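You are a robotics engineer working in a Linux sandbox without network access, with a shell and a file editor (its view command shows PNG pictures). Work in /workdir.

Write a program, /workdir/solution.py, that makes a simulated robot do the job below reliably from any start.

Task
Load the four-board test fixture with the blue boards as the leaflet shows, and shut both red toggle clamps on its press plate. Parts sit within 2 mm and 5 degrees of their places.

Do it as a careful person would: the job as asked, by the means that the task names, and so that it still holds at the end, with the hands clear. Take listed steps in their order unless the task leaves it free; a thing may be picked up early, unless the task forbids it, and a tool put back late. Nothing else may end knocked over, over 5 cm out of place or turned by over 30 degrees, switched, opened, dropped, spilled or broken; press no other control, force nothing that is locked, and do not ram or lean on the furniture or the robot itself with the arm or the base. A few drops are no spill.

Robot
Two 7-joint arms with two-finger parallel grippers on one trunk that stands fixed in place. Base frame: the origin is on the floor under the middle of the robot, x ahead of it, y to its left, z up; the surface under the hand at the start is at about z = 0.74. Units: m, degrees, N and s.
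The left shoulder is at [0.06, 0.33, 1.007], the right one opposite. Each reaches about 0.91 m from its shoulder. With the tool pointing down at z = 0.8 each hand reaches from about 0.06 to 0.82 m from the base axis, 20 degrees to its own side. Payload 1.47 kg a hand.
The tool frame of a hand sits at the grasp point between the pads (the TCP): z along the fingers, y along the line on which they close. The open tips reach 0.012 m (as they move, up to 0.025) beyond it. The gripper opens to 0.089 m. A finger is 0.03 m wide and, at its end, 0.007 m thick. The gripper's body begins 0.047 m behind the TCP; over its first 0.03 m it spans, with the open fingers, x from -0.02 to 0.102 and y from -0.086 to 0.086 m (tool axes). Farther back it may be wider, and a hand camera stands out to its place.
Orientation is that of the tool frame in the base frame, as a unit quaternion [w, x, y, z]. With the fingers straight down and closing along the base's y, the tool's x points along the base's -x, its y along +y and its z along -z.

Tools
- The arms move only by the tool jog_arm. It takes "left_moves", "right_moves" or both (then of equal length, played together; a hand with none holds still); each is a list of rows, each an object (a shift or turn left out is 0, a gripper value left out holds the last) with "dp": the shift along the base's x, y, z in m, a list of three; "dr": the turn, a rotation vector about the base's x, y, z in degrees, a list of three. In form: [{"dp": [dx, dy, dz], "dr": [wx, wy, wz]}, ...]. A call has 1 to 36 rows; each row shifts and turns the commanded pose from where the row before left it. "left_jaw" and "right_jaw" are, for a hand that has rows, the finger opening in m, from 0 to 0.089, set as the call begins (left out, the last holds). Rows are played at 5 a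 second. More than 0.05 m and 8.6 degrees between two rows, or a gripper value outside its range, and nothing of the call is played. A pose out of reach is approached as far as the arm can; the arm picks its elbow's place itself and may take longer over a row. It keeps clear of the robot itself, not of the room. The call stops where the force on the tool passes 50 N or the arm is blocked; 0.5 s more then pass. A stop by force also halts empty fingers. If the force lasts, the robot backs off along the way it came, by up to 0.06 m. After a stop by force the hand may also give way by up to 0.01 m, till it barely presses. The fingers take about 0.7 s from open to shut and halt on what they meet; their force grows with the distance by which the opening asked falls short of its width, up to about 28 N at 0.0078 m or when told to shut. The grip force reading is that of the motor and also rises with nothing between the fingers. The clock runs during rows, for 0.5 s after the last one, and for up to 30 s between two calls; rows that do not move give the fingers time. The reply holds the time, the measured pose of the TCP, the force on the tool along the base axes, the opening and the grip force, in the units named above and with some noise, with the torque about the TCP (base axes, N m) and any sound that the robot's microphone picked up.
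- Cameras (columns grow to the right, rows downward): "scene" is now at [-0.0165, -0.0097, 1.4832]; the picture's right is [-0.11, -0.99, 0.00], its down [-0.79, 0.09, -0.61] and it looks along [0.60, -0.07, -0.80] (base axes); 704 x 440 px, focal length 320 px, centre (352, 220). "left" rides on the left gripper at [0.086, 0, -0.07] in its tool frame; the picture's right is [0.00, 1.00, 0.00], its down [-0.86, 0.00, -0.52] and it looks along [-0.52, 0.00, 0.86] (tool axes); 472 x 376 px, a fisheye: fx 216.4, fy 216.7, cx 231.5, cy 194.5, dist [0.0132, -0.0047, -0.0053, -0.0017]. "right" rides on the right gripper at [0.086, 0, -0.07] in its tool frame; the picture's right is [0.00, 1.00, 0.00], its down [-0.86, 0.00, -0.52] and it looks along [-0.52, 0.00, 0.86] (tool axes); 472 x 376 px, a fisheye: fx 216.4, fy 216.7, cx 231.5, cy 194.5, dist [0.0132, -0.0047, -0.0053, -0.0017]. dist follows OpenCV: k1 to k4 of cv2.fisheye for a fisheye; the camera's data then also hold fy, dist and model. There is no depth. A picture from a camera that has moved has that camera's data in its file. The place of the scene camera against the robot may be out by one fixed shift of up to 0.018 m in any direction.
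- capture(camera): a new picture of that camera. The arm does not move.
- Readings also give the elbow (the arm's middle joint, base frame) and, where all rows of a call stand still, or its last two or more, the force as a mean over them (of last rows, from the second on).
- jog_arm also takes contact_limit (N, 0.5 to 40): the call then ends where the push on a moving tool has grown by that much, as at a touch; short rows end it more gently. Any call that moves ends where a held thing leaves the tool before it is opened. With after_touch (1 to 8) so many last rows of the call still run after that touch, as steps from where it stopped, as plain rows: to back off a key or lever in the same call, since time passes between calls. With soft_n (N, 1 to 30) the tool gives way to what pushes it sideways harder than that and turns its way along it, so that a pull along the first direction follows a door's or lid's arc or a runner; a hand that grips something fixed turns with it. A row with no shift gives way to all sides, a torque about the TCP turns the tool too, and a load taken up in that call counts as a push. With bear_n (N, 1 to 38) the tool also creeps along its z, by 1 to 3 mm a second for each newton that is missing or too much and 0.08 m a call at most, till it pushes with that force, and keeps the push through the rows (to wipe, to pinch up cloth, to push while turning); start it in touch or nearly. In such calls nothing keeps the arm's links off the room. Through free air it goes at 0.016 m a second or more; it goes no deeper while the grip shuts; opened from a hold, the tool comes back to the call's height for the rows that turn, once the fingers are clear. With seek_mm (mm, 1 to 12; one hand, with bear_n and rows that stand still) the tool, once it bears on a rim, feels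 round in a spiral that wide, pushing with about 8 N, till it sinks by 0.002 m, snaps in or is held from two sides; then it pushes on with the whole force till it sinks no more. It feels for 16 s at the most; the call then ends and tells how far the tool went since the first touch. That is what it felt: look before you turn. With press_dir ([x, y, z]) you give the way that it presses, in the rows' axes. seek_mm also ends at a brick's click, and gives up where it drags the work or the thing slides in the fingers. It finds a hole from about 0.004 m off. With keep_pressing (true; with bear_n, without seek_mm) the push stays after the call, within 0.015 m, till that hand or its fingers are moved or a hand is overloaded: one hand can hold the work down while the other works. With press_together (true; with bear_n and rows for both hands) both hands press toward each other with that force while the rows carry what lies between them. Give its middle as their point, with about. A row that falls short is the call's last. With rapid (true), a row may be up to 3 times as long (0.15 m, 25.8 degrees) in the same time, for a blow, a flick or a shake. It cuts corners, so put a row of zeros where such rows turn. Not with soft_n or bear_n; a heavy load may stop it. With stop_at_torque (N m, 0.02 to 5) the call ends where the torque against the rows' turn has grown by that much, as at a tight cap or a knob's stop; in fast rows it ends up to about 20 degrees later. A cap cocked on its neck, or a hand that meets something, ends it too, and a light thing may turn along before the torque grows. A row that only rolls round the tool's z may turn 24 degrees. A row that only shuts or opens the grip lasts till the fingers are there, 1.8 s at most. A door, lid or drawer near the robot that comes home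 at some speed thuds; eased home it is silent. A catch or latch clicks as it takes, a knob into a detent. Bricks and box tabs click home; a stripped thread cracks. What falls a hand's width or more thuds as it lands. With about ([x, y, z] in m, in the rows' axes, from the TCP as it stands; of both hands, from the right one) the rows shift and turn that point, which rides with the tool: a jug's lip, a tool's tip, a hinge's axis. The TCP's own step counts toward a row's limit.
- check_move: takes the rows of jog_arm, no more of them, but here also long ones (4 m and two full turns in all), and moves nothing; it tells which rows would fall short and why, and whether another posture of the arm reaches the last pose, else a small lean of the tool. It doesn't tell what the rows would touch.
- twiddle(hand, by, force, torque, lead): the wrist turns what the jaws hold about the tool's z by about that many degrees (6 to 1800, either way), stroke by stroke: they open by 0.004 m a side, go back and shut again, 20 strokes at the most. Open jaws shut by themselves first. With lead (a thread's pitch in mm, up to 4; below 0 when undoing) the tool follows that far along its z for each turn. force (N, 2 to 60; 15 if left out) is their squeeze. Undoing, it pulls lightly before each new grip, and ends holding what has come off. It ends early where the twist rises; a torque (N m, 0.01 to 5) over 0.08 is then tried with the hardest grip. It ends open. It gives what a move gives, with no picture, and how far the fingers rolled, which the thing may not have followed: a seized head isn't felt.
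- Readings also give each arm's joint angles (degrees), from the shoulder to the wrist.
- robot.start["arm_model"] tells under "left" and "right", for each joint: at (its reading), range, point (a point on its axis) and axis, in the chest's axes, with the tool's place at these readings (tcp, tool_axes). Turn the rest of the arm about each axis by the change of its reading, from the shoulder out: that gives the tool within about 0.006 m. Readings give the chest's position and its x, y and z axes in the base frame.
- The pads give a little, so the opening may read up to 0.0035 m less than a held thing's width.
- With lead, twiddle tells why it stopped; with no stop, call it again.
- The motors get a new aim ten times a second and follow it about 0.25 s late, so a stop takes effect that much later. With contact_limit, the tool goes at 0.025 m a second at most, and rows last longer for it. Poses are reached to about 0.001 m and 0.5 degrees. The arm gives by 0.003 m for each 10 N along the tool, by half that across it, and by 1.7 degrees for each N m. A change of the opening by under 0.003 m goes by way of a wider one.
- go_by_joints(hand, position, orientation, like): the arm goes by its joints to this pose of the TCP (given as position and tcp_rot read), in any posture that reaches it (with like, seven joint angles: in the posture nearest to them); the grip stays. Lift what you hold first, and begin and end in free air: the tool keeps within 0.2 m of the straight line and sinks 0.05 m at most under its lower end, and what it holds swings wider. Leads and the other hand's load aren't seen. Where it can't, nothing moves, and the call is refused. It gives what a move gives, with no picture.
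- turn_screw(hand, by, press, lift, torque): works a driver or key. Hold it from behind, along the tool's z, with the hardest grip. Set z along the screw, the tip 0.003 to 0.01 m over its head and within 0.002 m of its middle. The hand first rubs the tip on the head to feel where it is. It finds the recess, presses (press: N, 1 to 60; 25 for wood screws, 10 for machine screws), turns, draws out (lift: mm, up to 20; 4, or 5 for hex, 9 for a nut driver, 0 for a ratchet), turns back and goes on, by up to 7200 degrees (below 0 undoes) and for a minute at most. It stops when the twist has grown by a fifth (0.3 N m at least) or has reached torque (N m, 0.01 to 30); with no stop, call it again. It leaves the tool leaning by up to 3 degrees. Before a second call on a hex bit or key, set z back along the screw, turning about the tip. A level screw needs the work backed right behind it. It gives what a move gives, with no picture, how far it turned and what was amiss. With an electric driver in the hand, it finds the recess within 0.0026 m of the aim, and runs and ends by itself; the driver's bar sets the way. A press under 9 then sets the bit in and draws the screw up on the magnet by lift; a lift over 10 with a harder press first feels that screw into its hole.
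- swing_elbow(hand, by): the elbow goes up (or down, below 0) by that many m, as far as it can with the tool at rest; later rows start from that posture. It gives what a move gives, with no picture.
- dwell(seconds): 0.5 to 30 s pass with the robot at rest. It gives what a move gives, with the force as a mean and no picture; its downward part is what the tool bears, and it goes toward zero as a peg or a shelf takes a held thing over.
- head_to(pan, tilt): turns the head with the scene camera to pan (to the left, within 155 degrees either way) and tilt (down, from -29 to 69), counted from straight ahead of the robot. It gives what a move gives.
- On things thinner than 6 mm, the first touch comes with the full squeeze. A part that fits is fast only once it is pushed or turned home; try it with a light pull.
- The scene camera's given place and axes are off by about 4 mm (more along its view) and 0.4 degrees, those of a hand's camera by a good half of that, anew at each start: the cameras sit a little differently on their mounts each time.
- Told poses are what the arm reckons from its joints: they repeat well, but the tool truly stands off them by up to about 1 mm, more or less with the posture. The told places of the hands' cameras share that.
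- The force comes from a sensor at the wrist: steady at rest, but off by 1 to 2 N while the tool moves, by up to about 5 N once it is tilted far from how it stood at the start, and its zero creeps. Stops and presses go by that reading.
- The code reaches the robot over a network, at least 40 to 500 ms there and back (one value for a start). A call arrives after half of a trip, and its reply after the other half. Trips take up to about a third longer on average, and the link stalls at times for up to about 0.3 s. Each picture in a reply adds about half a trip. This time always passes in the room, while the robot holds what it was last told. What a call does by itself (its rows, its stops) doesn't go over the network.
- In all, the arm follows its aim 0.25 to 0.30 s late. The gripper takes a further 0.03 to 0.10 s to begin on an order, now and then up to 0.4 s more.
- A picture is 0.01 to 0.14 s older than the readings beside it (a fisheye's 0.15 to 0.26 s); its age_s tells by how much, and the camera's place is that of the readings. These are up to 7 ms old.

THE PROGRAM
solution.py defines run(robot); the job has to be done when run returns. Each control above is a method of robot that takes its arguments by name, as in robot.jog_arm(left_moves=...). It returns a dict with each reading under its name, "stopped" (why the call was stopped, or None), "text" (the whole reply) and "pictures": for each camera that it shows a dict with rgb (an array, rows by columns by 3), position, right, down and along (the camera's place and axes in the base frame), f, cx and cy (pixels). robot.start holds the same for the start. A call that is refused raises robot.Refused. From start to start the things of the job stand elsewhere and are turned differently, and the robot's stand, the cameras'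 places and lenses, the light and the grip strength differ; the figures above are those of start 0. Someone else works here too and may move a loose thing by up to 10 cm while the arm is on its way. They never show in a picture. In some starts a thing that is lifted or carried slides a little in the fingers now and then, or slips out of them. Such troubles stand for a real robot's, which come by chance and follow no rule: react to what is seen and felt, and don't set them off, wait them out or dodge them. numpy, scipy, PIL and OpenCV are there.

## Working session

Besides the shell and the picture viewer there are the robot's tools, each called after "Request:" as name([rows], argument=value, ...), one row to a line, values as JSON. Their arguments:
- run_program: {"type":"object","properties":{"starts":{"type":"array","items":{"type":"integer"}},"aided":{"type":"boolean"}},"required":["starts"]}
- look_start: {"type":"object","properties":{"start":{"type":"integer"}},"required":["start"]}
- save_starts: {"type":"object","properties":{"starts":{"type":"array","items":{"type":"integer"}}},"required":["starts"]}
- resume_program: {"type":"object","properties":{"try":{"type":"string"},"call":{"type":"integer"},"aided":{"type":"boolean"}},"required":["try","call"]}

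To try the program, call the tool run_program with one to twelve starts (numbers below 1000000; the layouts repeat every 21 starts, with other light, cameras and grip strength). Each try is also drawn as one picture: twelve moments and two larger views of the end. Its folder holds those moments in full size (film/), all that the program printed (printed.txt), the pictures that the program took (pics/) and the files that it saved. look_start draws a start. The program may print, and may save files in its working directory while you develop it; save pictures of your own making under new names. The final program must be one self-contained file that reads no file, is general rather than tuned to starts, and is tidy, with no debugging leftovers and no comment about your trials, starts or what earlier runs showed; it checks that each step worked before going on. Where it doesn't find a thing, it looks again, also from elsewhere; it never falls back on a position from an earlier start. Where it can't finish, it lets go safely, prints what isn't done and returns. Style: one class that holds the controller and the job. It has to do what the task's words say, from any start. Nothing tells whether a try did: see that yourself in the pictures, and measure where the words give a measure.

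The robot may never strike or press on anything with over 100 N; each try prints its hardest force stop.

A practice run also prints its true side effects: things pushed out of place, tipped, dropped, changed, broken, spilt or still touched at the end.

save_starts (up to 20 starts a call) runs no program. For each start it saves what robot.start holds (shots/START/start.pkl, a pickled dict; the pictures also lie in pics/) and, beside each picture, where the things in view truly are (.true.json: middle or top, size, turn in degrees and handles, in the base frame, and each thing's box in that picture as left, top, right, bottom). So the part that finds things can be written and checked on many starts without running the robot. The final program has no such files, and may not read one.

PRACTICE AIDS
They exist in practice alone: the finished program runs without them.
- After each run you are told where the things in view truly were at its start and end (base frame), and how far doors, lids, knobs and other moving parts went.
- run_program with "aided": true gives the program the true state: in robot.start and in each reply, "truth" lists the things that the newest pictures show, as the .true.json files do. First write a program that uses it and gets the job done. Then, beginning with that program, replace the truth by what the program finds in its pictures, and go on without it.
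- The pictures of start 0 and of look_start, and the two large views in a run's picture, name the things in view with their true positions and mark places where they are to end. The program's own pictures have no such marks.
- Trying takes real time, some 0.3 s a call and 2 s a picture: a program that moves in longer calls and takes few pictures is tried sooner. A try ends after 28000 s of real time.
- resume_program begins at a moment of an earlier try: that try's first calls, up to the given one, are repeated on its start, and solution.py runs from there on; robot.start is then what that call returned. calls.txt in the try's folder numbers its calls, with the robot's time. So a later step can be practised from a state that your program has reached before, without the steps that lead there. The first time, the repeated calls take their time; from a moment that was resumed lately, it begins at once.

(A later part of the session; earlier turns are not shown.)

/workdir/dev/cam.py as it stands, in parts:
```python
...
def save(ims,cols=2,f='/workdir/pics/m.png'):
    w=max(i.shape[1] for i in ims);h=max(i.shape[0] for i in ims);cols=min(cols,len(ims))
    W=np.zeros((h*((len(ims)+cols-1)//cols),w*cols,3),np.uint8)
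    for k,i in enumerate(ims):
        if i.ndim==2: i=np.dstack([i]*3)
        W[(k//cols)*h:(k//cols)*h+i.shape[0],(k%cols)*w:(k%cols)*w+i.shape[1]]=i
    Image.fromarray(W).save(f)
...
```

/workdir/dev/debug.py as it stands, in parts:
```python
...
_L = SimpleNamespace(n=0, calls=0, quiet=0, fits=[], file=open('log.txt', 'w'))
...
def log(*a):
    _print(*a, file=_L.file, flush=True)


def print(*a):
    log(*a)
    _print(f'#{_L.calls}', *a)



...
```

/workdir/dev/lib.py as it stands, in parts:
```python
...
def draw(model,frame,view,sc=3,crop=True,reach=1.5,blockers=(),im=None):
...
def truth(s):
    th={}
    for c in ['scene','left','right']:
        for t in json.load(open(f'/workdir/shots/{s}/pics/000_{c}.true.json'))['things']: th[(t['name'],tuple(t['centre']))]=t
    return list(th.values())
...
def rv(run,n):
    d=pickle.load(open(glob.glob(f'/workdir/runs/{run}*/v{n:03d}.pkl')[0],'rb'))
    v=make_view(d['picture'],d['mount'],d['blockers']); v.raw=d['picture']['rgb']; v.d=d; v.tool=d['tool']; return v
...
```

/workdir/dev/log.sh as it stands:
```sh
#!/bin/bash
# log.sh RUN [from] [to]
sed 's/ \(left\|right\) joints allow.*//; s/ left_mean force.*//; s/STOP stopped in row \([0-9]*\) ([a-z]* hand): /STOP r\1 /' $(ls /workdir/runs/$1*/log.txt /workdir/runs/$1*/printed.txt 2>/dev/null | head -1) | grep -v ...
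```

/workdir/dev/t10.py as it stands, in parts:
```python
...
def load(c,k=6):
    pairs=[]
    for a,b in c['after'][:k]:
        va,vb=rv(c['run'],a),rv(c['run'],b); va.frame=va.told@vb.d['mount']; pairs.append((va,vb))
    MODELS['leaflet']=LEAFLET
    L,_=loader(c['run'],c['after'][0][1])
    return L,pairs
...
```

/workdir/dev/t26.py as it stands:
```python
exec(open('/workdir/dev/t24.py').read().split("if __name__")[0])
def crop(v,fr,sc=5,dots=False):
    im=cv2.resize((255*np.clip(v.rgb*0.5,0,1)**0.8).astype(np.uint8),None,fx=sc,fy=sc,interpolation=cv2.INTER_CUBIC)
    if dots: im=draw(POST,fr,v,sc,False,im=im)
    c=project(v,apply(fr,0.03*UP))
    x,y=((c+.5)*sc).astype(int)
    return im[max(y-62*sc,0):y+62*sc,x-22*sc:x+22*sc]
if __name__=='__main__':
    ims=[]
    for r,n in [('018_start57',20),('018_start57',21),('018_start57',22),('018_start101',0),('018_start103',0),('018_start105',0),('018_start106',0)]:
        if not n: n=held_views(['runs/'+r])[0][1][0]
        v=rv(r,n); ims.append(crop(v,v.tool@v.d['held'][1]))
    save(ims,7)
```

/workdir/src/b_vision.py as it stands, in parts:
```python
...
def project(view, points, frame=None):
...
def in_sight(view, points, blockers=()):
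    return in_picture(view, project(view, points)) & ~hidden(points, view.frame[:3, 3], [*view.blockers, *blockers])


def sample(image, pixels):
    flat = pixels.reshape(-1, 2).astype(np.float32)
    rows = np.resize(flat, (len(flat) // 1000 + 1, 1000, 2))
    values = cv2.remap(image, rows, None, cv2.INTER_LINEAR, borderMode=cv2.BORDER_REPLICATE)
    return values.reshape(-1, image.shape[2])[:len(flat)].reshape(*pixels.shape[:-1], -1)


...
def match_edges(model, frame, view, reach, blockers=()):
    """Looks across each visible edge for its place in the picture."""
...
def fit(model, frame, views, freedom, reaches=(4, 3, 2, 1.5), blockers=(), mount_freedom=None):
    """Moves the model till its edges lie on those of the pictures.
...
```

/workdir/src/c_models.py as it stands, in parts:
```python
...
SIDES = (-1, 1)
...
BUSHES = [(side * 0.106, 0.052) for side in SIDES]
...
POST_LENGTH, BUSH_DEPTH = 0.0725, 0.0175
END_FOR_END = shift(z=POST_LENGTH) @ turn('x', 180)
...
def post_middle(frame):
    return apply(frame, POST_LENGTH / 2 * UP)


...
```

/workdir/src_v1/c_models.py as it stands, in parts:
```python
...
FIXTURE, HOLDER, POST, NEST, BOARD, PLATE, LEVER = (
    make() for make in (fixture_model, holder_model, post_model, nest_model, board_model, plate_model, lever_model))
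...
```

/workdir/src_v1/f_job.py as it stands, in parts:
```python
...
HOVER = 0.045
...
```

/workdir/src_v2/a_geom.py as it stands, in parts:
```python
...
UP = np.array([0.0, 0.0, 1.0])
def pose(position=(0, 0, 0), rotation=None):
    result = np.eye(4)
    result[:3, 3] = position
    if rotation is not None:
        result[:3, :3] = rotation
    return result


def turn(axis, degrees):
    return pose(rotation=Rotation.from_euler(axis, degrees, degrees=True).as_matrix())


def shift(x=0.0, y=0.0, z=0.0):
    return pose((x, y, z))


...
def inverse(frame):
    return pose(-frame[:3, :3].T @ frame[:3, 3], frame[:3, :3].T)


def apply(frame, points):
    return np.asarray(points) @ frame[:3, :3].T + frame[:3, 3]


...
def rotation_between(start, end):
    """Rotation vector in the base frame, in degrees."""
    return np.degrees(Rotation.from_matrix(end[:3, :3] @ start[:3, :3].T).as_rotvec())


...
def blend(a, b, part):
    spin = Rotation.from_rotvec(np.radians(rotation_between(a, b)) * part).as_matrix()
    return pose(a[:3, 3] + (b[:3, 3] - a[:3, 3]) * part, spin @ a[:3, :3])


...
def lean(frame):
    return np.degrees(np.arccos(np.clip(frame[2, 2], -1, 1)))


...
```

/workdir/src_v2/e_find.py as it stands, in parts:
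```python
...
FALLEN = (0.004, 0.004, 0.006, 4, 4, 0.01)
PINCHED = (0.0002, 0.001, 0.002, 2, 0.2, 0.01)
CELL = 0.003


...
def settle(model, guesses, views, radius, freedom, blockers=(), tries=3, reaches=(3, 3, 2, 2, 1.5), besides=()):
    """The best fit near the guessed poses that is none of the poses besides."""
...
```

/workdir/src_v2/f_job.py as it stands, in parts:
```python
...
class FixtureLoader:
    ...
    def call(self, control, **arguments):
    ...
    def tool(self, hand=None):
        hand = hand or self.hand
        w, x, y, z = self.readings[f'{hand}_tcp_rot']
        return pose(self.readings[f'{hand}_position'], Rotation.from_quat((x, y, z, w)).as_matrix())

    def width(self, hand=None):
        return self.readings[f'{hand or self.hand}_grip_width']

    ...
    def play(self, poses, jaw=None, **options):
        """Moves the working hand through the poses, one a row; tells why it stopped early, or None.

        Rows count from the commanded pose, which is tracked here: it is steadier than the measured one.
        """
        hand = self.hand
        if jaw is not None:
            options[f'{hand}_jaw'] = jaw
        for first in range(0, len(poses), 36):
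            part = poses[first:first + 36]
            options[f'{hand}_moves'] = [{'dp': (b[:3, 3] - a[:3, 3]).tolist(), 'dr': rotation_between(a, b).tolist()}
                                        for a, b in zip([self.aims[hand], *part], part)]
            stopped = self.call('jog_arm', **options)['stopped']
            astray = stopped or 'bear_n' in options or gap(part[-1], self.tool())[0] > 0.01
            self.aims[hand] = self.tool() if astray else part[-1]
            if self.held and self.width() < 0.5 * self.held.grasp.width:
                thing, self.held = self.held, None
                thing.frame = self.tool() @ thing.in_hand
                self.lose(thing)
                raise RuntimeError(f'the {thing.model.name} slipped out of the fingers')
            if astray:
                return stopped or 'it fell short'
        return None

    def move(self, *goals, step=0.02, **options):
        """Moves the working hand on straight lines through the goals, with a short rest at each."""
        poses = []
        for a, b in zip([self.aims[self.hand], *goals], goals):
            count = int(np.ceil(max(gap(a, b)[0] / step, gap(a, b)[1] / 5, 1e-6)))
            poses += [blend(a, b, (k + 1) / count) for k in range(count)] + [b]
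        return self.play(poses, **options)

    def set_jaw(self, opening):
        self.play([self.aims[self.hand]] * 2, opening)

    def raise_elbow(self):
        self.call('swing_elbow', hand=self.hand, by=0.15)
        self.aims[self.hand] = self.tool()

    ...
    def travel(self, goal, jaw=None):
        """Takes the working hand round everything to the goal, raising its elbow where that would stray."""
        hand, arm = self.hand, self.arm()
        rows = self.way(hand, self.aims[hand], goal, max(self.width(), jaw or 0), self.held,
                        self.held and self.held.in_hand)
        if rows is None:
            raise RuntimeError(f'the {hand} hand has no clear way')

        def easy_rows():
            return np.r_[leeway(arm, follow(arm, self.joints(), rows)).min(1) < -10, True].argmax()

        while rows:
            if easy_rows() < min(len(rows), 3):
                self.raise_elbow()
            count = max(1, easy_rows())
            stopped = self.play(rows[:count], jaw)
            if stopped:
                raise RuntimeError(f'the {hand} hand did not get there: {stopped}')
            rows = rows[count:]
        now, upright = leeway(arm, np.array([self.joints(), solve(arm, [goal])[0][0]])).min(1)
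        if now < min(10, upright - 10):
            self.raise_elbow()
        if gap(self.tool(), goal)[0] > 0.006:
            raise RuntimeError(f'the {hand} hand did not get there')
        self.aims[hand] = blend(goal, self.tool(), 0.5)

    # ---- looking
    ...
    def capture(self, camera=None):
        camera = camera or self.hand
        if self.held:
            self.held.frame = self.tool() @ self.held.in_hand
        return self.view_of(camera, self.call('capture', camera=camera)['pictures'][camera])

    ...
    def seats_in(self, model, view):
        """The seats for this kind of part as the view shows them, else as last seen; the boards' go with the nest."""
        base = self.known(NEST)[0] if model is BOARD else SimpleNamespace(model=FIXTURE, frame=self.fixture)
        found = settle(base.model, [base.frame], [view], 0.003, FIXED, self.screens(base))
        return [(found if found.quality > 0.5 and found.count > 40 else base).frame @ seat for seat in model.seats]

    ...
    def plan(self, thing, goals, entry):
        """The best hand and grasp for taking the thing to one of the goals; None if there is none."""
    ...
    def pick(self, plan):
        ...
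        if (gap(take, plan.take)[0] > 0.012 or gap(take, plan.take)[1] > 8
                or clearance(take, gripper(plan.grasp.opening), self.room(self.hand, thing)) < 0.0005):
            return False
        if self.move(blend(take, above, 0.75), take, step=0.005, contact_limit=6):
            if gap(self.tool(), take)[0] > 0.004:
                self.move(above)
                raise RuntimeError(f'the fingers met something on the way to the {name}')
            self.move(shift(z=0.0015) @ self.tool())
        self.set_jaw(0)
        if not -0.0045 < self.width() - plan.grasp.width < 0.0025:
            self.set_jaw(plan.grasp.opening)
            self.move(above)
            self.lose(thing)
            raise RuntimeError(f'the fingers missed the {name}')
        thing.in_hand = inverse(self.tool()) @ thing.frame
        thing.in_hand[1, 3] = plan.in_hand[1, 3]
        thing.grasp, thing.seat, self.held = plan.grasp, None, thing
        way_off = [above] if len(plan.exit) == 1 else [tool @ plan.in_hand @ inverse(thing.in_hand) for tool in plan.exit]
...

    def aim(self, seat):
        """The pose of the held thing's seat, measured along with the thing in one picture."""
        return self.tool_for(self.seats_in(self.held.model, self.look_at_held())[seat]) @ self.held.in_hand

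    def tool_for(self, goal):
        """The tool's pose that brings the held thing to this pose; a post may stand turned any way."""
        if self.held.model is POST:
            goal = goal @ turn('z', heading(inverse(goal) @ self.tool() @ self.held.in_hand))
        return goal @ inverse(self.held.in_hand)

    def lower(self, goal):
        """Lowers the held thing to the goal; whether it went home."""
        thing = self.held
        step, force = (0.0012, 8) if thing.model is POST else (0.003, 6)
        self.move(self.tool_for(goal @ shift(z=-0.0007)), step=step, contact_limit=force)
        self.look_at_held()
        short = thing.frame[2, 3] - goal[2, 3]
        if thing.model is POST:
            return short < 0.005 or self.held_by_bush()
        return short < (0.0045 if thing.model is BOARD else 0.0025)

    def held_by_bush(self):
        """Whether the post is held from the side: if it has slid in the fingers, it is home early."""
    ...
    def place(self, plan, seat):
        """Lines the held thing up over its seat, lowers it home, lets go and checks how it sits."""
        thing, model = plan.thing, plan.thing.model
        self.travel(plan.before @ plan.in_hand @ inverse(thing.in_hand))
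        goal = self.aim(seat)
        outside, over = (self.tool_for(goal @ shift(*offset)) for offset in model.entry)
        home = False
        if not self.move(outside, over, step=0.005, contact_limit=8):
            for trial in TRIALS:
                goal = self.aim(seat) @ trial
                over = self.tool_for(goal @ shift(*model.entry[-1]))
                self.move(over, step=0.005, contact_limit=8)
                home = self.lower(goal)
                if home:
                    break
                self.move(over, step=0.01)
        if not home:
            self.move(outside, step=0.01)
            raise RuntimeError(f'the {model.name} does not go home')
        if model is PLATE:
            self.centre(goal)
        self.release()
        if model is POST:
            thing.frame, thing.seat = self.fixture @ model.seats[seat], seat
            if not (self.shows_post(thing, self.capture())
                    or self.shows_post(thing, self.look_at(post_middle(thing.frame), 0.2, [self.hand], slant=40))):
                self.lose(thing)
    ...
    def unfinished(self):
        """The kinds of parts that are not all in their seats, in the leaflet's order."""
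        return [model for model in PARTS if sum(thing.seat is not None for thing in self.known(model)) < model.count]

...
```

View /workdir/pics/m.png

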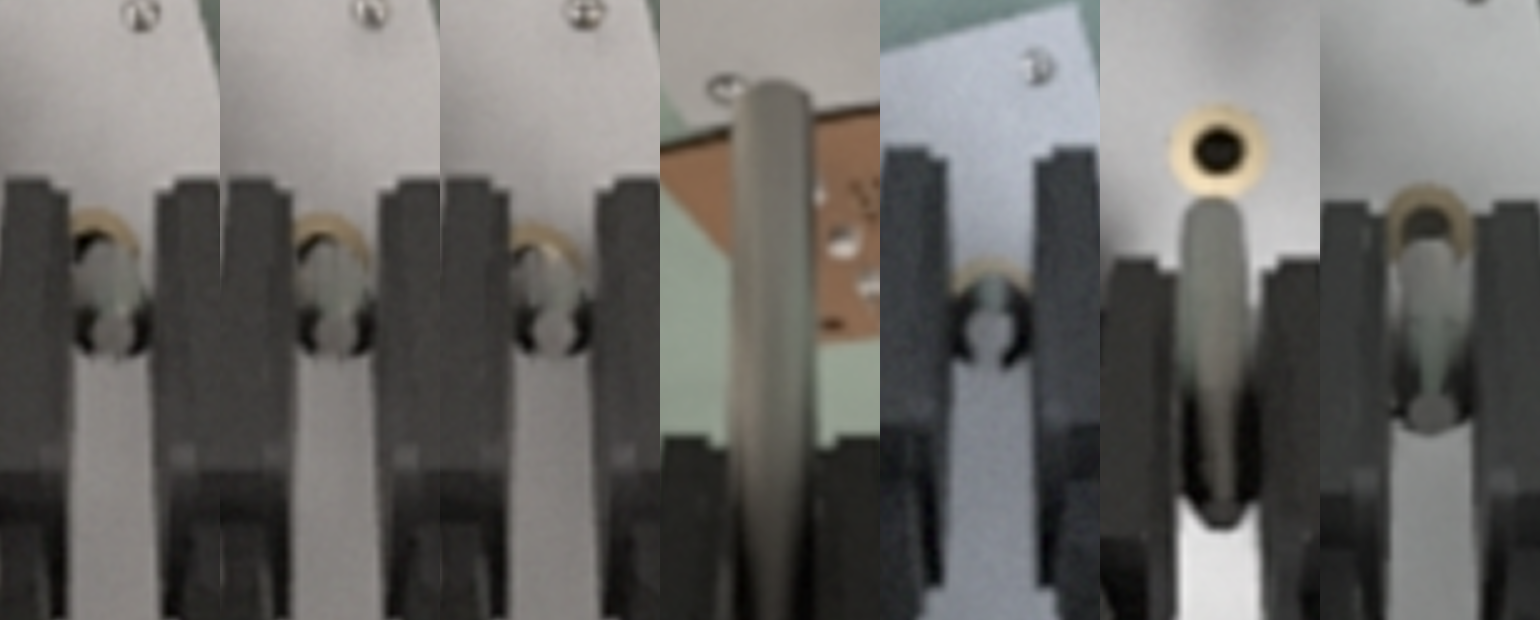

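```bash
cd /workdir && cat > dev/t27.py <<'EOF'
exec(open('/workdir/dev/t26.py').read().split("if __name__")[0])
ims=[]
t=open('runs/018_start57/log.txt').read()
for n in (20,21,22,28,30,32,34,36):
    v=rv('018_start57',n); fr=v.tool@v.d['held'][1]@shift(z=-0.012)
    G=[fr@shift(z=0.06)@turn('y',s)@shift(z=-0.06) for s in np.arange(-12,12.1,1)]
    f=settle(POST,G,[v],0.002,(0.0015,0.0004,0.0003,0.3,1,0.01),(),8,(2,2,1.5)); d=inverse(fr)@f.frame
    print(n,f.quality,f.count,np.round(d[:3,3]*1e3,1),np.round(apply(d,0.06*UP)*1e3,1),rotation_between(np.eye(4),d))
    im=draw(POST,f.frame,v,8,False); c=project(v,apply(fr,0.03*UP)); x,y=((c+.5)*8).astype(int); ims.append(im[y-200:y+200,x-96:x+96])
save(ims,8)
EOF
python dev/t27.py; W=120 dev/log.sh 018_start57 60 124 | grep -E 'STOP|picture' | cut -c1-100 | head -40
```

```text
 #61 t191.8 jog r r34 {'contact_limit': 8} -> [741.2 98.6 866.9] w10.0 F[0.4, 0.0, 0.9] STOP r16 the
 #62 picture v22 right
 #67 picture v23 right
 #69 t203.0 jog r r34 {'contact_limit': 8} -> [740.3 99.1 866.6] w10.0 F[0.2, 0.3, 0.8] STOP r16 the
 #70 picture v24 right
 #75 picture v25 right
 #77 t213.9 jog r r34 {'contact_limit': 8} -> [739.9 97.2 866.7] w10.0 F[0.0, 0.7, 1.0] STOP r15 the
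 #78 picture v26 right
 #83 picture v27 right
 #85 t224.8 jog r r34 {'contact_limit': 8} -> [739.7 99.2 866.5] w10.0 F[-0.5, 0.5, 0.8] STOP r15 th
 #86 picture v28 right
 #91 picture v29 right
 #93 t235.8 jog r r34 {'contact_limit': 8} -> [742.5 99.1 866.5] w10.0 F[0.0, 0.3, 0.6] STOP r16 the
 #94 picture v30 right
 #99 picture v31 right
 #101 t247.0 jog r r34 {'contact_limit': 8} -> [738.8 99. 866.5] w10.0 F[0.2, 0.5, 0.7] STOP r16 the
 #102 picture v32 right
 #107 picture v33 right
 #109 t258.2 jog r r34 {'contact_limit': 8} -> [739.3 95.8 866.3] w10.0 F[-0.1, 0.3, 0.8] STOP r16 t
 #110 picture v34 right
 #115 picture v35 right
 #117 t269.7 jog r r34 {'contact_limit': 8} -> [739.9 101.6 865.8] w10.0 F[0.0, 1.0, 0.7] STOP r17 t
 #118 picture v36 rightTraceback (most recent call last):
  File "/workdir/dev/t27.py", line 1, in <module>
    exec(open('/workdir/dev/t26.py').read().split("if __name__")[0])
    ~~~~^^^^^^^^^^^^^^^^^^^^^^^^^^^^^^^^^^^^^^^^^^^^^^^^^^^^^^^^^^^^
  File "<string>", line 1
    exec(open('/workdir/dev/t24.py').read().split("
                                                  ^
SyntaxError: unterminated string literal (detected at line 1)
```

View /workdir/pics/m.png

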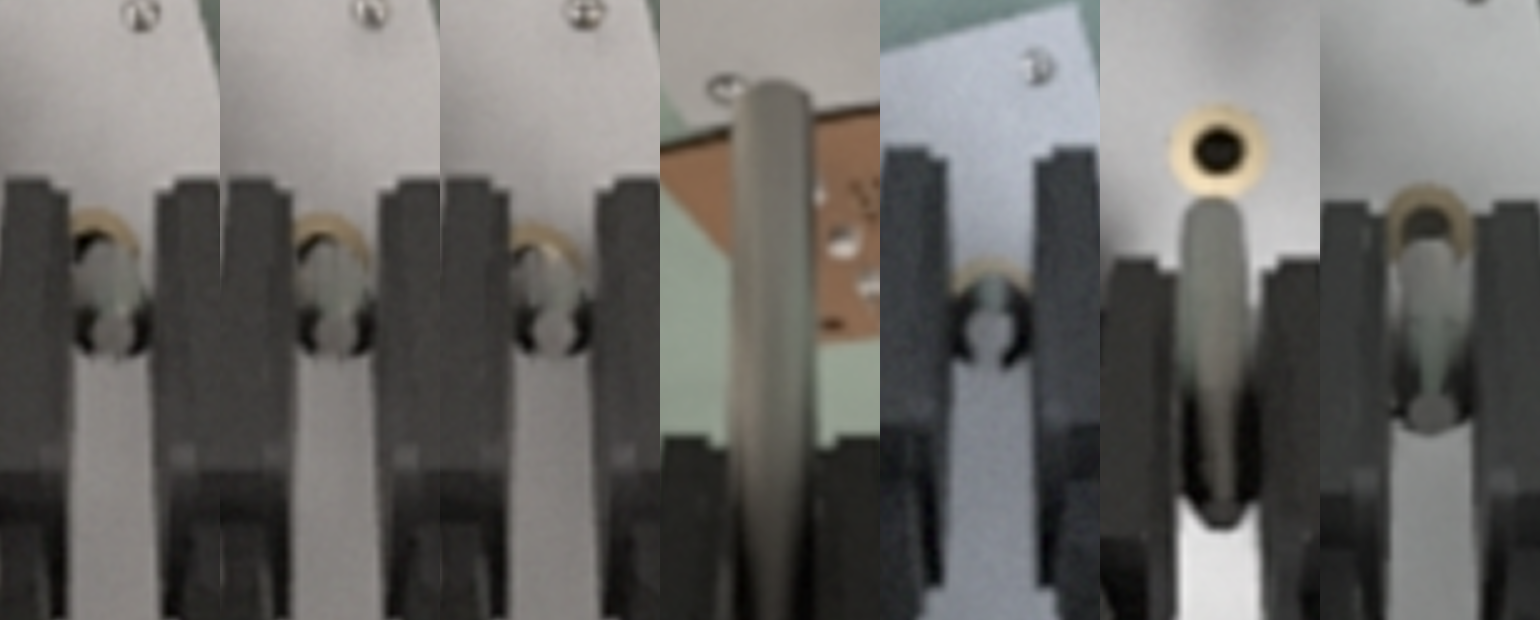

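```bash
cd /workdir && sed -i '1s/.*/exec(open("\/workdir\/dev\/lib.py").read())/' dev/t27.py && python dev/t27.py
```

```text
20 0.8163265306122449 40 [10.2  2.3  0.7] [ 2.   2.3 60.1] [-0.0053 -7.8544 -0.0004]
21 0.7708333333333334 37 [10.3  2.5  0.7] [ 2.1  2.6 60.1] [-0.0549 -7.8302 -0.0038]
22 0.8372093023255814 36 [ 1.2 -0.8  0.1] [-1.5 -0.9 60. ] [ 0.1146 -2.6368  0.003 ]
28 0.725 29 [ 2.4 -0.3  0.2] [-2.2 -0.2 60. ] [-0.101  -4.4327 -0.0035]
30 0.723404255319149 34 [1.9 1.  0.2] [-2.5  0.9 60. ] [ 0.0772 -4.1677  0.0027]
32 0.9615384615384616 75 [5.4 0.3 0.5] [-2.7  0.2 60. ] [ 0.061  -7.7804  0.0043]
34 0.8717948717948718 34 [-7.3  0.5  0.2] [-3.2  0.6 60.1] [-0.0282  3.9381  0.001 ]
36 1.0 12 [6.2 0.4 0.6] [-2.2  0.4 60. ] [ 0.0094 -7.9953  0.0007]
```

View /workdir/pics/m.png

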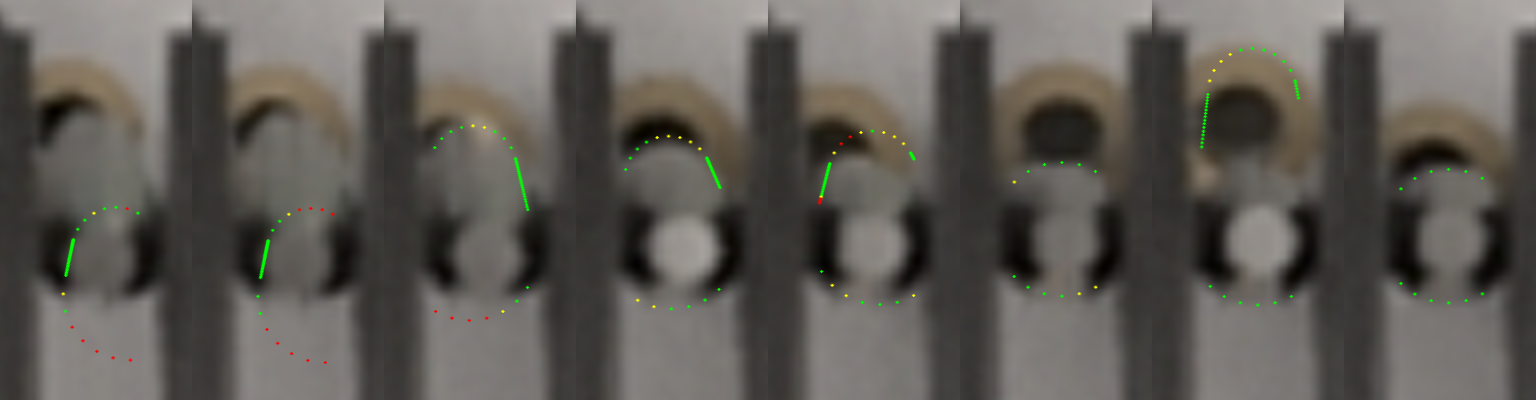

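```bash
cd /workdir && cat > dev/t28.py <<'EOF'
exec(open("/workdir/dev/lib.py").read())
cases=pickle.load(open('dev/examine_cases.pkl','rb'))
out=[]
for r,ns,fr,bl,q,T in cases:
    views=[rv(r,n) for n in ns]
    G=[fr,fr@END_FOR_END] if lean(fr)>45 else [fr]
    f=settle(POST,G,views,0.006,FALLEN,bl,6,(4,3,3,2,2,1.5))
    sides=[];cols=[];grey=[]
    for v in views:
        m=match_edges(POST,f.frame,v,1.5,bl)
        if len(m.points)<10: continue
        px=project(v,apply(f.frame,m.points)); ok=(np.abs(((px-m.pixels)*m.across).sum(1))<0.8)&(m.strength>0.2)
        s=m.points@np.cross(UP,apply(inverse(f.frame),v.frame[:3,3]))
        sides.append([ok[s*k>0].mean() if (s*k>0).sum()>4 else np.nan for k in SIDES])
        P=apply(f.frame,np.outer(np.linspace(.005,.062,20),UP)); P=P[in_sight(v,P,bl)]
        if len(P):
            c=sample(v.rgb,project(v,P)); cols.append(np.median(c,0)); grey.append(np.median(np.abs(c-np.median(c,0)).sum(1)))
    c=np.mean(cols,0) if cols else np.zeros(3)
    print(r[:3],r[9:],ns[0],f'q{q:.2f}->{f.quality:.2f} n{f.count} L{lean(f.frame):.0f} z{post_middle(f.frame)[2]*1e3:.0f}',T and round(T[0]*1e3),' '.join(f'{min(s):.1f}/{max(s):.1f}' for s in sides),np.round(c,2),f'{np.mean(grey):.2f}')
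    out.append((r,ns,f.frame,bl))
pickle.dump(out,open('dev/examine_new.pkl','wb'))
EOF
python dev/t28.py 2>&1 | grep -v Warn | cut -c1-120
```

```text
  return _methods._mean(a, axis=axis, dtype=dtype,
  ret = ret.dtype.type(ret / rcount)
014 42 18 q0.47->0.49 n143 L88 z785 4 0.4/0.4 0.3/0.7 0.3/0.8 [1.16 1.15 1.13] 0.43
014 42 29 q0.58->0.58 n168 L92 z745 5 0.6/0.8 0.5/0.6 0.3/0.8 [0.61 0.68 0.63] 0.18
014 42 39 q0.25->0.32 n81 L89 z745 88 0.2/0.7 0.1/0.5 0.0/0.2 [0.61 0.71 0.69] 0.16
014 42 42 q0.20->0.20 n59 L53 z766 70 0.2/0.3 0.1/0.5 0.1/0.1 [0.96 1.13 1.06] 0.09
014 42 51 q0.53->0.51 n108 L91 z746 5 0.5/0.6 0.4/0.6 0.5/0.7 [0.89 0.93 0.89] 0.36
014 43 18 q0.70->0.71 n210 L1 z777 2 0.6/0.9 0.4/0.9 0.6/0.9 [0.63 0.86 0.84] 0.08
014 43 34 q0.74->0.86 n253 L0 z777 3 0.8/0.8 0.8/1.0 0.7/1.0 [0.61 0.82 0.81] 0.06
014 44 20 q0.61->0.61 n162 L94 z745 5 0.6/0.6 0.6/0.7 0.5/0.9 [0.67 0.75 0.66] 0.21
014 45 20 q0.49->0.54 n157 L90 z745 1 0.2/0.4 0.5/0.6 0.8/0.8 [1.1  1.12 1.05] 0.60
014 45 38 q0.48->0.58 n116 L87 z787 10 0.4/0.6 0.4/0.6 0.6/0.7 [0.5  0.52 0.52] 0.25
014 46 18 q0.85->0.79 n159 L0 z778 2 0.6/0.8 0.8/0.9 [0.74 0.84 0.75] 0.16
014 47 18 q0.42->0.49 n127 L88 z744 4 0.4/0.5 0.3/0.7 0.5/0.6 [0.86 0.88 0.8 ] 0.83
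014 49 18 q0.39->0.45 n89 L87 z748 2 0.5/0.6 0.4/0.4 [1.05 1.06 1.05] 0.39
014 49 28 q0.43->0.44 n122 L92 z741 5 0.3/0.4 0.3/0.6 0.3/0.7 [0.73 0.79 0.75] 0.18
014 52 18 q0.74->0.81 n237 L0 z819 1 0.8/0.9 0.9/0.9 0.6/0.8 [0.78 0.78 0.72] 0.05
014 52 32 q0.54->0.55 n154 L94 z747 3 0.7/0.7 0.3/0.5 0.6/0.7 [0.76 0.8  0.7 ] 0.15
015 42 18 q0.56->0.60 n175 L89 z744 4 0.6/0.8 0.2/0.6 0.6/0.7 [0.6  0.61 0.58] 0.27
015 44 20 q0.76->0.82 n241 L0 z778 2 0.7/1.0 0.6/0.9 0.8/1.0 [0.73 0.85 0.75] 0.11
015 44 37 q0.48->0.55 n162 L94 z787 2 0.5/0.9 0.3/0.5 0.4/0.6 [1.13 1.14 1.08] 0.48
015 45 20 q0.00->0.00 n0 L90 z745 3  [0. 0. 0.] nan
015 45 23 q0.28->0.30 n37 L48 z768 46 0.0/0.2 0.4/0.6 0.2/0.3 [0.99 1.15 1.09] 0.04
015 45 26 q0.26->0.24 n13 L90 z746 28 nan/nan 0.0/0.1 [0.7  0.83 0.75] 0.06
015 45 35 q0.30->0.37 n22 L90 z743 40 0.1/0.4 [0.89 1.04 0.98] 0.20
015 45 38 q0.27->0.31 n66 L48 z770 62 0.0/0.1 0.6/0.8 0.0/0.1 [0.82 0.98 0.89] 0.23
015 45 41 q0.14->0.15 n43 L111 z753 137 0.2/0.5 0.0/0.1 0.0/0.1 [0.89 1.06 0.97] 0.03
015 45 50 q0.32->0.26 n29 L92 z747 49 0.0/0.3 1.0/1.0 [0.86 1.03 0.95] 0.09
015 46 18 q0.58->0.56 n159 L85 z783 4 0.4/0.5 0.3/0.7 0.8/0.8 [1.28 1.27 1.21] 0.65
015 52 18 q0.60->0.73 n215 L0 z820 1 0.7/0.9 0.9/0.9 0.4/0.5 [0.77 0.77 0.72] 0.06
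015 52 33 q0.51->0.53 n142 L93 z745 3 0.4/0.5 0.5/0.7 0.2/0.8 [0.78 0.8  0.73] 0.10
015 53 18 q0.52->0.61 n65 L87 z742 2 0.7/0.8 0.4/0.5 [0.82 0.83 0.8 ] 0.10
015 53 59 q0.58->0.54 n159 L93 z744 4 0.2/0.8 0.3/0.9 0.3/0.7 [0.79 0.82 0.78] 0.26
015 55 18 q0.51->0.46 n135 L86 z785 4 0.2/0.7 0.4/0.5 0.4/0.6 [1.   0.99 0.93] 0.13
015 55 34 q0.55->0.52 n144 L94 z747 8 0.3/0.4 0.4/0.9 0.3/0.7 [1.53 1.53 1.44] 0.49
015 57 18 q0.60->0.70 n206 L91 z785 4 0.6/0.8 0.3/0.7 0.9/1.0 [1.07 1.02 0.96] 0.27
017 42 17 q0.58->0.50 n119 L86 z734 8 0.2/0.9 0.2/0.5 0.2/0.9 [0.89 0.9  0.88] 0.34
017 42 32 q0.57->0.52 n120 L93 z740 5 0.1/0.8 0.5/0.7 0.4/0.5 [0.71 0.71 0.69] 0.33
017 42 41 q0.56->0.54 n135 L96 z743 3 0.3/0.9 0.7/0.8 0.3/0.4 [0.95 0.94 0.92] 0.77
017 42 50 q0.54->0.55 n134 L93 z737 5 0.3/0.9 0.4/0.8 0.2/0.6 [0.73 0.73 0.7 ] 0.21
017 42 59 q0.50->0.50 n124 L88 z740 6 0.2/0.6 0.4/0.7 0.2/0.8 [1.06 1.04 1.02] 0.50
017 44 19 q0.75->0.79 n232 L0 z777 2 0.6/0.9 0.7/0.9 0.8/0.9 [0.74 0.87 0.76] 0.08
017 44 34 q0.57->0.54 n158 L91 z786 4 0.7/0.8 0.2/0.4 0.1/1.0 [0.84 0.85 0.82] 0.17
017 46 17 q0.55->0.43 n127 L90 z787 4 0.4/0.6 0.4/0.4 0.4/0.5 [0.94 0.93 0.88] 0.38
017 52 17 q0.71->0.76 n222 L0 z819 3 0.6/0.9 0.9/0.9 0.5/0.7 [0.77 0.78 0.73] 0.08
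017 52 30 q0.53->0.51 n113 L84 z741 14 0.4/0.7 0.4/0.4 0.5/0.7 [0.71 0.8  0.7 ] 0.15
017 55 17 q0.55->0.57 n166 L92 z786 2 0.4/0.6 0.4/0.8 0.4/0.8 [0.97 0.96 0.91] 0.48
017 57 17 q0.71->0.87 n257 L0 z819 1 0.8/0.9 1.0/1.0 0.7/0.8 [0.71 0.68 0.63] 0.09
017 57 26 q0.71->0.79 n233 L1 z819 2 0.7/0.8 1.0/1.0 0.5/0.7 [0.7  0.66 0.61] 0.09
017 57 53 q0.49->0.51 n151 L85 z745 5 0.3/0.6 0.5/0.8 0.4/0.4 [0.75 0.78 0.7 ] 0.13
018 42 17 q0.55->0.59 n174 L91 z747 None 0.4/0.5 0.6/0.9 0.4/0.7 [0.72 0.82 0.77] 0.09
018 42 32 q0.60->0.58 n171 L87 z744 None 0.4/0.7 0.4/0.5 0.6/0.8 [0.72 0.79 0.73] 0.29
018 42 41 q0.54->0.54 n132 L87 z741 None 0.2/0.9 0.3/0.8 0.2/0.6 [0.97 1.   0.97] 0.24
018 42 57 q0.59->0.67 n145 L2 z802 None 0.5/0.7 0.9/0.9 0.5/0.6 [0.7  0.7  0.69] 0.10
018 57 17 q0.60->0.58 n112 L92 z741 None 0.5/1.0 0.1/0.3 0.4/0.8 [0.99 0.95 0.88] 0.18
018 57 44 q0.35->0.29 n65 L74 z755 None 0.4/0.5 0.0/0.4 0.1/0.3 [1.15 0.82 0.58] 0.10
018 57 53 q0.21->0.24 n65 L65 z757 None 0.1/0.2 0.0/0.1 0.1/0.8 [0.9  0.64 0.46] 0.03
018 57 56 q0.40->0.37 n66 L68 z753 None 0.2/0.2 0.4/0.5 0.4/0.4 [1.01 0.72 0.51] 0.30
018 57 65 q0.59->0.57 n117 L88 z743 None 0.3/0.6 0.5/0.8 0.4/0.8 [1.12 1.06 1.  ] 0.36
018 57 74 q0.22->0.21 n60 L55 z765 None 0.1/0.8 0.1/0.1 0.1/0.1 [1.03 0.72 0.5 ] 0.07
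018 57 77 q0.30->0.33 n62 L65 z755 None 0.2/0.4 0.2/0.5 0.1/0.4 [1.04 0.74 0.53] 0.15
018 57 86 q0.57->0.56 n111 L88 z741 None 0.2/0.8 0.7/0.7 0.5/0.6 [0.99 0.95 0.88] 0.34
018 57 95 q0.34->0.29 n63 L67 z758 None 0.2/0.4 0.2/0.5 0.2/0.2 [1.19 0.84 0.59] 0.11
018 57 104 q0.56->0.58 n119 L88 z742 None 0.4/0.6 0.5/0.7 0.5/0.7 [1.17 1.12 1.05] 0.34
018 57 113 q0.23->0.23 n55 L114 z756 None 0.1/0.9 0.0/0.0 0.1/0.2 [1.03 0.72 0.5 ] 0.05
018 57 116 q0.59->0.58 n38 L1 z817 None 0.3/0.7 0.8/0.8 [0. 0. 0.] nan
018 57 119 q0.56->0.52 n81 L86 z743 None 0.4/0.5 0.9/0.9 0.3/0.5 [1.02 0.77 0.59] 0.43
018 57 128 q0.65->0.62 n133 L94 z741 None 0.4/0.9 0.6/0.9 0.4/0.7 [1.01 0.96 0.88] 0.37
018 57 137 q0.62->0.63 n98 L88 z742 None 0.1/0.5 0.6/0.8 0.8/0.9 [0. 0. 0.] nan
018 57 146 q0.58->0.53 n104 L96 z741 None 0.5/0.6 0.3/0.4 0.4/0.8 [1.11 1.06 1.  ] 0.23
018 57 155 q0.56->0.56 n114 L92 z745 None 0.1/0.5 0.3/0.8 0.4/0.9 [1.  0.7 0.5] 0.04
```

```bash
cd /workdir && cat > dev/t29.py <<'EOF'
import re,glob,numpy as np
np.set_printoptions(precision=2,suppress=True)
A=[];B=[]
for d in sorted(glob.glob('runs/01[68]*')):
    t=open(d+'/log.txt').read()
    for m in re.finditer(r'== (pick|place) ([a-z ]+) \(call.*?(?===)',t,re.S):
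        offs=[np.array(o.split(),float) for o in re.findall(r'off \[([^\]]*)\]',m.group(0))]
        calls=re.findall(r'  #\d+ t[^\n]*\n(?:      off \[([^\]]*)\])?',m.group(0))
        lim=re.findall(r'  #\d+ t[^\n]*? (\{[^}]*\})[^\n]*\n(?:      off \[([^\]]*)\])?',m.group(0))
        L=[(o,np.array(x.split(),float)[:2]) for o,x in lim if x]
        if m.group(1)=='place':
            h=[x for o,x in L if "'contact_limit': 8" in o]
            if len(h)>=2: A.append(np.r_[h[0],h[1]])
        elif len(L)>=4: B.append(np.r_[L[1][1],L[3][1]])
for X in (np.array(A),np.array(B)):
    print(len(X),X.std(0),X.mean(0),np.corrcoef(X[:,0],X[:,2])[0,1],np.corrcoef(X[:,1],X[:,3])[0,1])
EOF
python dev/t29.py; for r in runs/018*; do echo -n "$r: "; awk '/^== place guide/{n=0;p=1} p&&/== held_by_bush/{n++} p&&/== release|Trouble/{printf "%d ",n; p=0}' $r/log.txt; echo; done
```

```text
171 [0.52 0.59 0.59 0.58] [ 0.06 -0.01  0.07 -0.03] 0.8334368170550471 0.8500698647276974
191 [0.46 0.47 0.44 0.46] [-0.    0.02  0.04 -0.01] 0.4852433338503927 0.501672938369804
runs/018_start101: 1 1 
runs/018_start102: 1 0 
runs/018_start103: 2 0 
runs/018_start104: 0 0 
runs/018_start105: 0 0 
runs/018_start106: 0 0 
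runs/018_start107: 2 0 
runs/018_start19: 1 0 
runs/018_start31: 1 0 
runs/018_start42: 0 1 0 
runs/018_start49: 0 0 
runs/018_start57: 0 8 
```

```bash
cd /workdir && cat > dev/p1.py <<'EOF'
import re
def sub(path,old,new):
    t=open(path).read(); assert t.count(old)==1,(path,old,t.count(old)); open(path,'w').write(t.replace(old,new))
J='src/f_job.py'; E='src/e_find.py'
# D
sub(J,"self.width() < 0.5 * self.held.grasp.width:","self.width() < self.held.grasp.width - 0.007:")
sub(J,"        self.set_jaw(0)\n        if not -0.0045","        self.set_jaw(0 if plan.grasp.width < 0.03 else plan.grasp.width - 0.012)\n        if not -0.0045")
# A
sub(J,"        self.aims[hand] = blend(goal, self.tool(), 0.5)\n","        self.trim()\n")
sub(J,"    def raise_elbow(self):",'''    def trim(self):
        """Lets the next move make up for a part of what the tool stands off its commanded pose."""
        self.aims[self.hand] = blend(self.aims[self.hand], self.tool(), 0.5)

    def raise_elbow(self):''')
sub(J,"found.quality > 0.5 and found.count > 40 else base","found.quality > 0.5 and found.quality * found.count > 20 else base")
sub(J,'''            return short < 0.005 or self.held_by_bush()
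''','''            if short < 0.005 or self.held_by_bush():
                return True
            thing.in_hand = thing.in_hand @ shift(z=min(0, BUSH_DEPTH - short))
            return False
''')
sub(J,'''"""Lowers the held thing to the goal; whether it went home."""''','''"""Lowers the held thing to the goal; whether it went home. A post that lands early tells how far it has slid."""''')
sub(J,'''                over = self.tool_for(goal @ shift(*model.entry[-1]))
                self.move(over, step=0.005, contact_limit=8)
                home = self.lower(goal)
                if home:
                    break
                self.move(over, step=0.01)
        if not home:
            self.move(outside, step=0.01)
''','''                self.trim()
                self.move(self.hovering(goal), step=0.005, contact_limit=8)
                home = self.lower(goal)
                if home:
                    break
                self.move(self.hovering(goal), step=0.01)
                if model is POST:
                    self.look_at_post_swing(seat)
                    self.move(self.hovering(goal), step=0.005, contact_limit=8)
        if not home:
            self.move(self.hovering(goal, 0), step=0.01)
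''')
sub(J,'''        outside, over = (self.tool_for(goal @ shift(*offset)) for offset in model.entry)
        home = False
        if not self.move(outside, over, step=0.005, contact_limit=8):
''','''        home = False
        if not self.move(self.hovering(goal, 0), self.hovering(goal), step=0.005, contact_limit=8):
''')
sub(J,'''    def lower(self, goal):''','''    def hovering(self, goal, stage=-1):
        """The tool's pose at a stage of the held thing's way in to the goal."""
        return self.tool_for(goal @ shift(*self.held.model.entry[stage]))

    def lower(self, goal):''')
sub(J,'''    def aim(self, seat):''','''    def look_at_post_swing(self, seat):
        """Holds the post over a plain part of the fixture and sees how far it has swung in the fingers."""
        thing = self.held
        self.move(self.tool_for(self.fixture @ shift(0.55 * BUSHES[seat][0], 0.045, 0.012)), step=0.005, contact_limit=6)
        view = self.capture()
        fits = [fit(POST, thing.frame @ shift(z=0.058) @ turn('y', swing) @ shift(z=-0.058), [view], SWUNG, (2, 2, 1.5))
                for swing in np.arange(-15, 16, 1.5)]
        best = max(fits, key=lambda found: found.count * found.quality)
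        if best.quality > 0.6:
            thing.frame, thing.in_hand = best.frame, inverse(self.tool()) @ best.frame

    def aim(self, seat):''')
sub(E,"CELL = 0.003\n","SWUNG = (0.001, 0.0005, 0.0002, 0.3, 1.5, 0.01)\nCELL = 0.003\n")
EOF
python dev/p1.py
cat > dev/inj4.py <<'EOF'


import zlib as _zl
class Slid(Debug):
    """Takes the posts higher and tilted, unknown to the job."""
    def pick(self, plan):
        if plan.thing.model is POST and not plan.grasp.cost:
            slide, swing = self.rng.choice([0, 0.006, 0.011]), self.rng.choice([-5, -2.5, 0, 2.5, 5])
            frame = plan.take @ plan.in_hand
            change = frame @ shift(z=0.055 + slide) @ turn('y', swing) @ shift(z=-0.055) @ inverse(frame)
            plan.take, plan.above = change @ plan.take, shift(z=HOVER) @ change @ plan.take
            done = super().pick(plan)
            self.truth = inverse(plan.thing.in_hand) @ inverse(change @ frame @ inverse(plan.thing.in_hand)) @ frame
            self.first = plan.thing.in_hand
            print('SLID', slide, swing, np.round(self.truth[:3, 3] * 1e3, 1))
            return done
        return super().pick(plan)

    def look_at_post_swing(self, seat):
        _L.quiet += 1
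        super().look_at_post_swing(seat)
        _L.quiet -= 1
        d = inverse(self.first) @ self.held.in_hand
        print('SWING v', _L.n, np.round(d[:3, 3] * 1e3, 1), np.round(rotation_between(np.eye(4), d), 1))

    def step(self):
        if self.fixture is not None and POST not in self.unfinished():
            return False
        return super().step()

    def run(self):
        self.rng = np.random.default_rng(_zl.crc32(np.ascontiguousarray(self.robot.start['pictures']['scene']['rgb']).tobytes()))
        super().run()


MOST_TROUBLES = 3
Debug = Slid
EOF
dev/build.sh dev/inj4.py
```

```text
1925 solution.py
```

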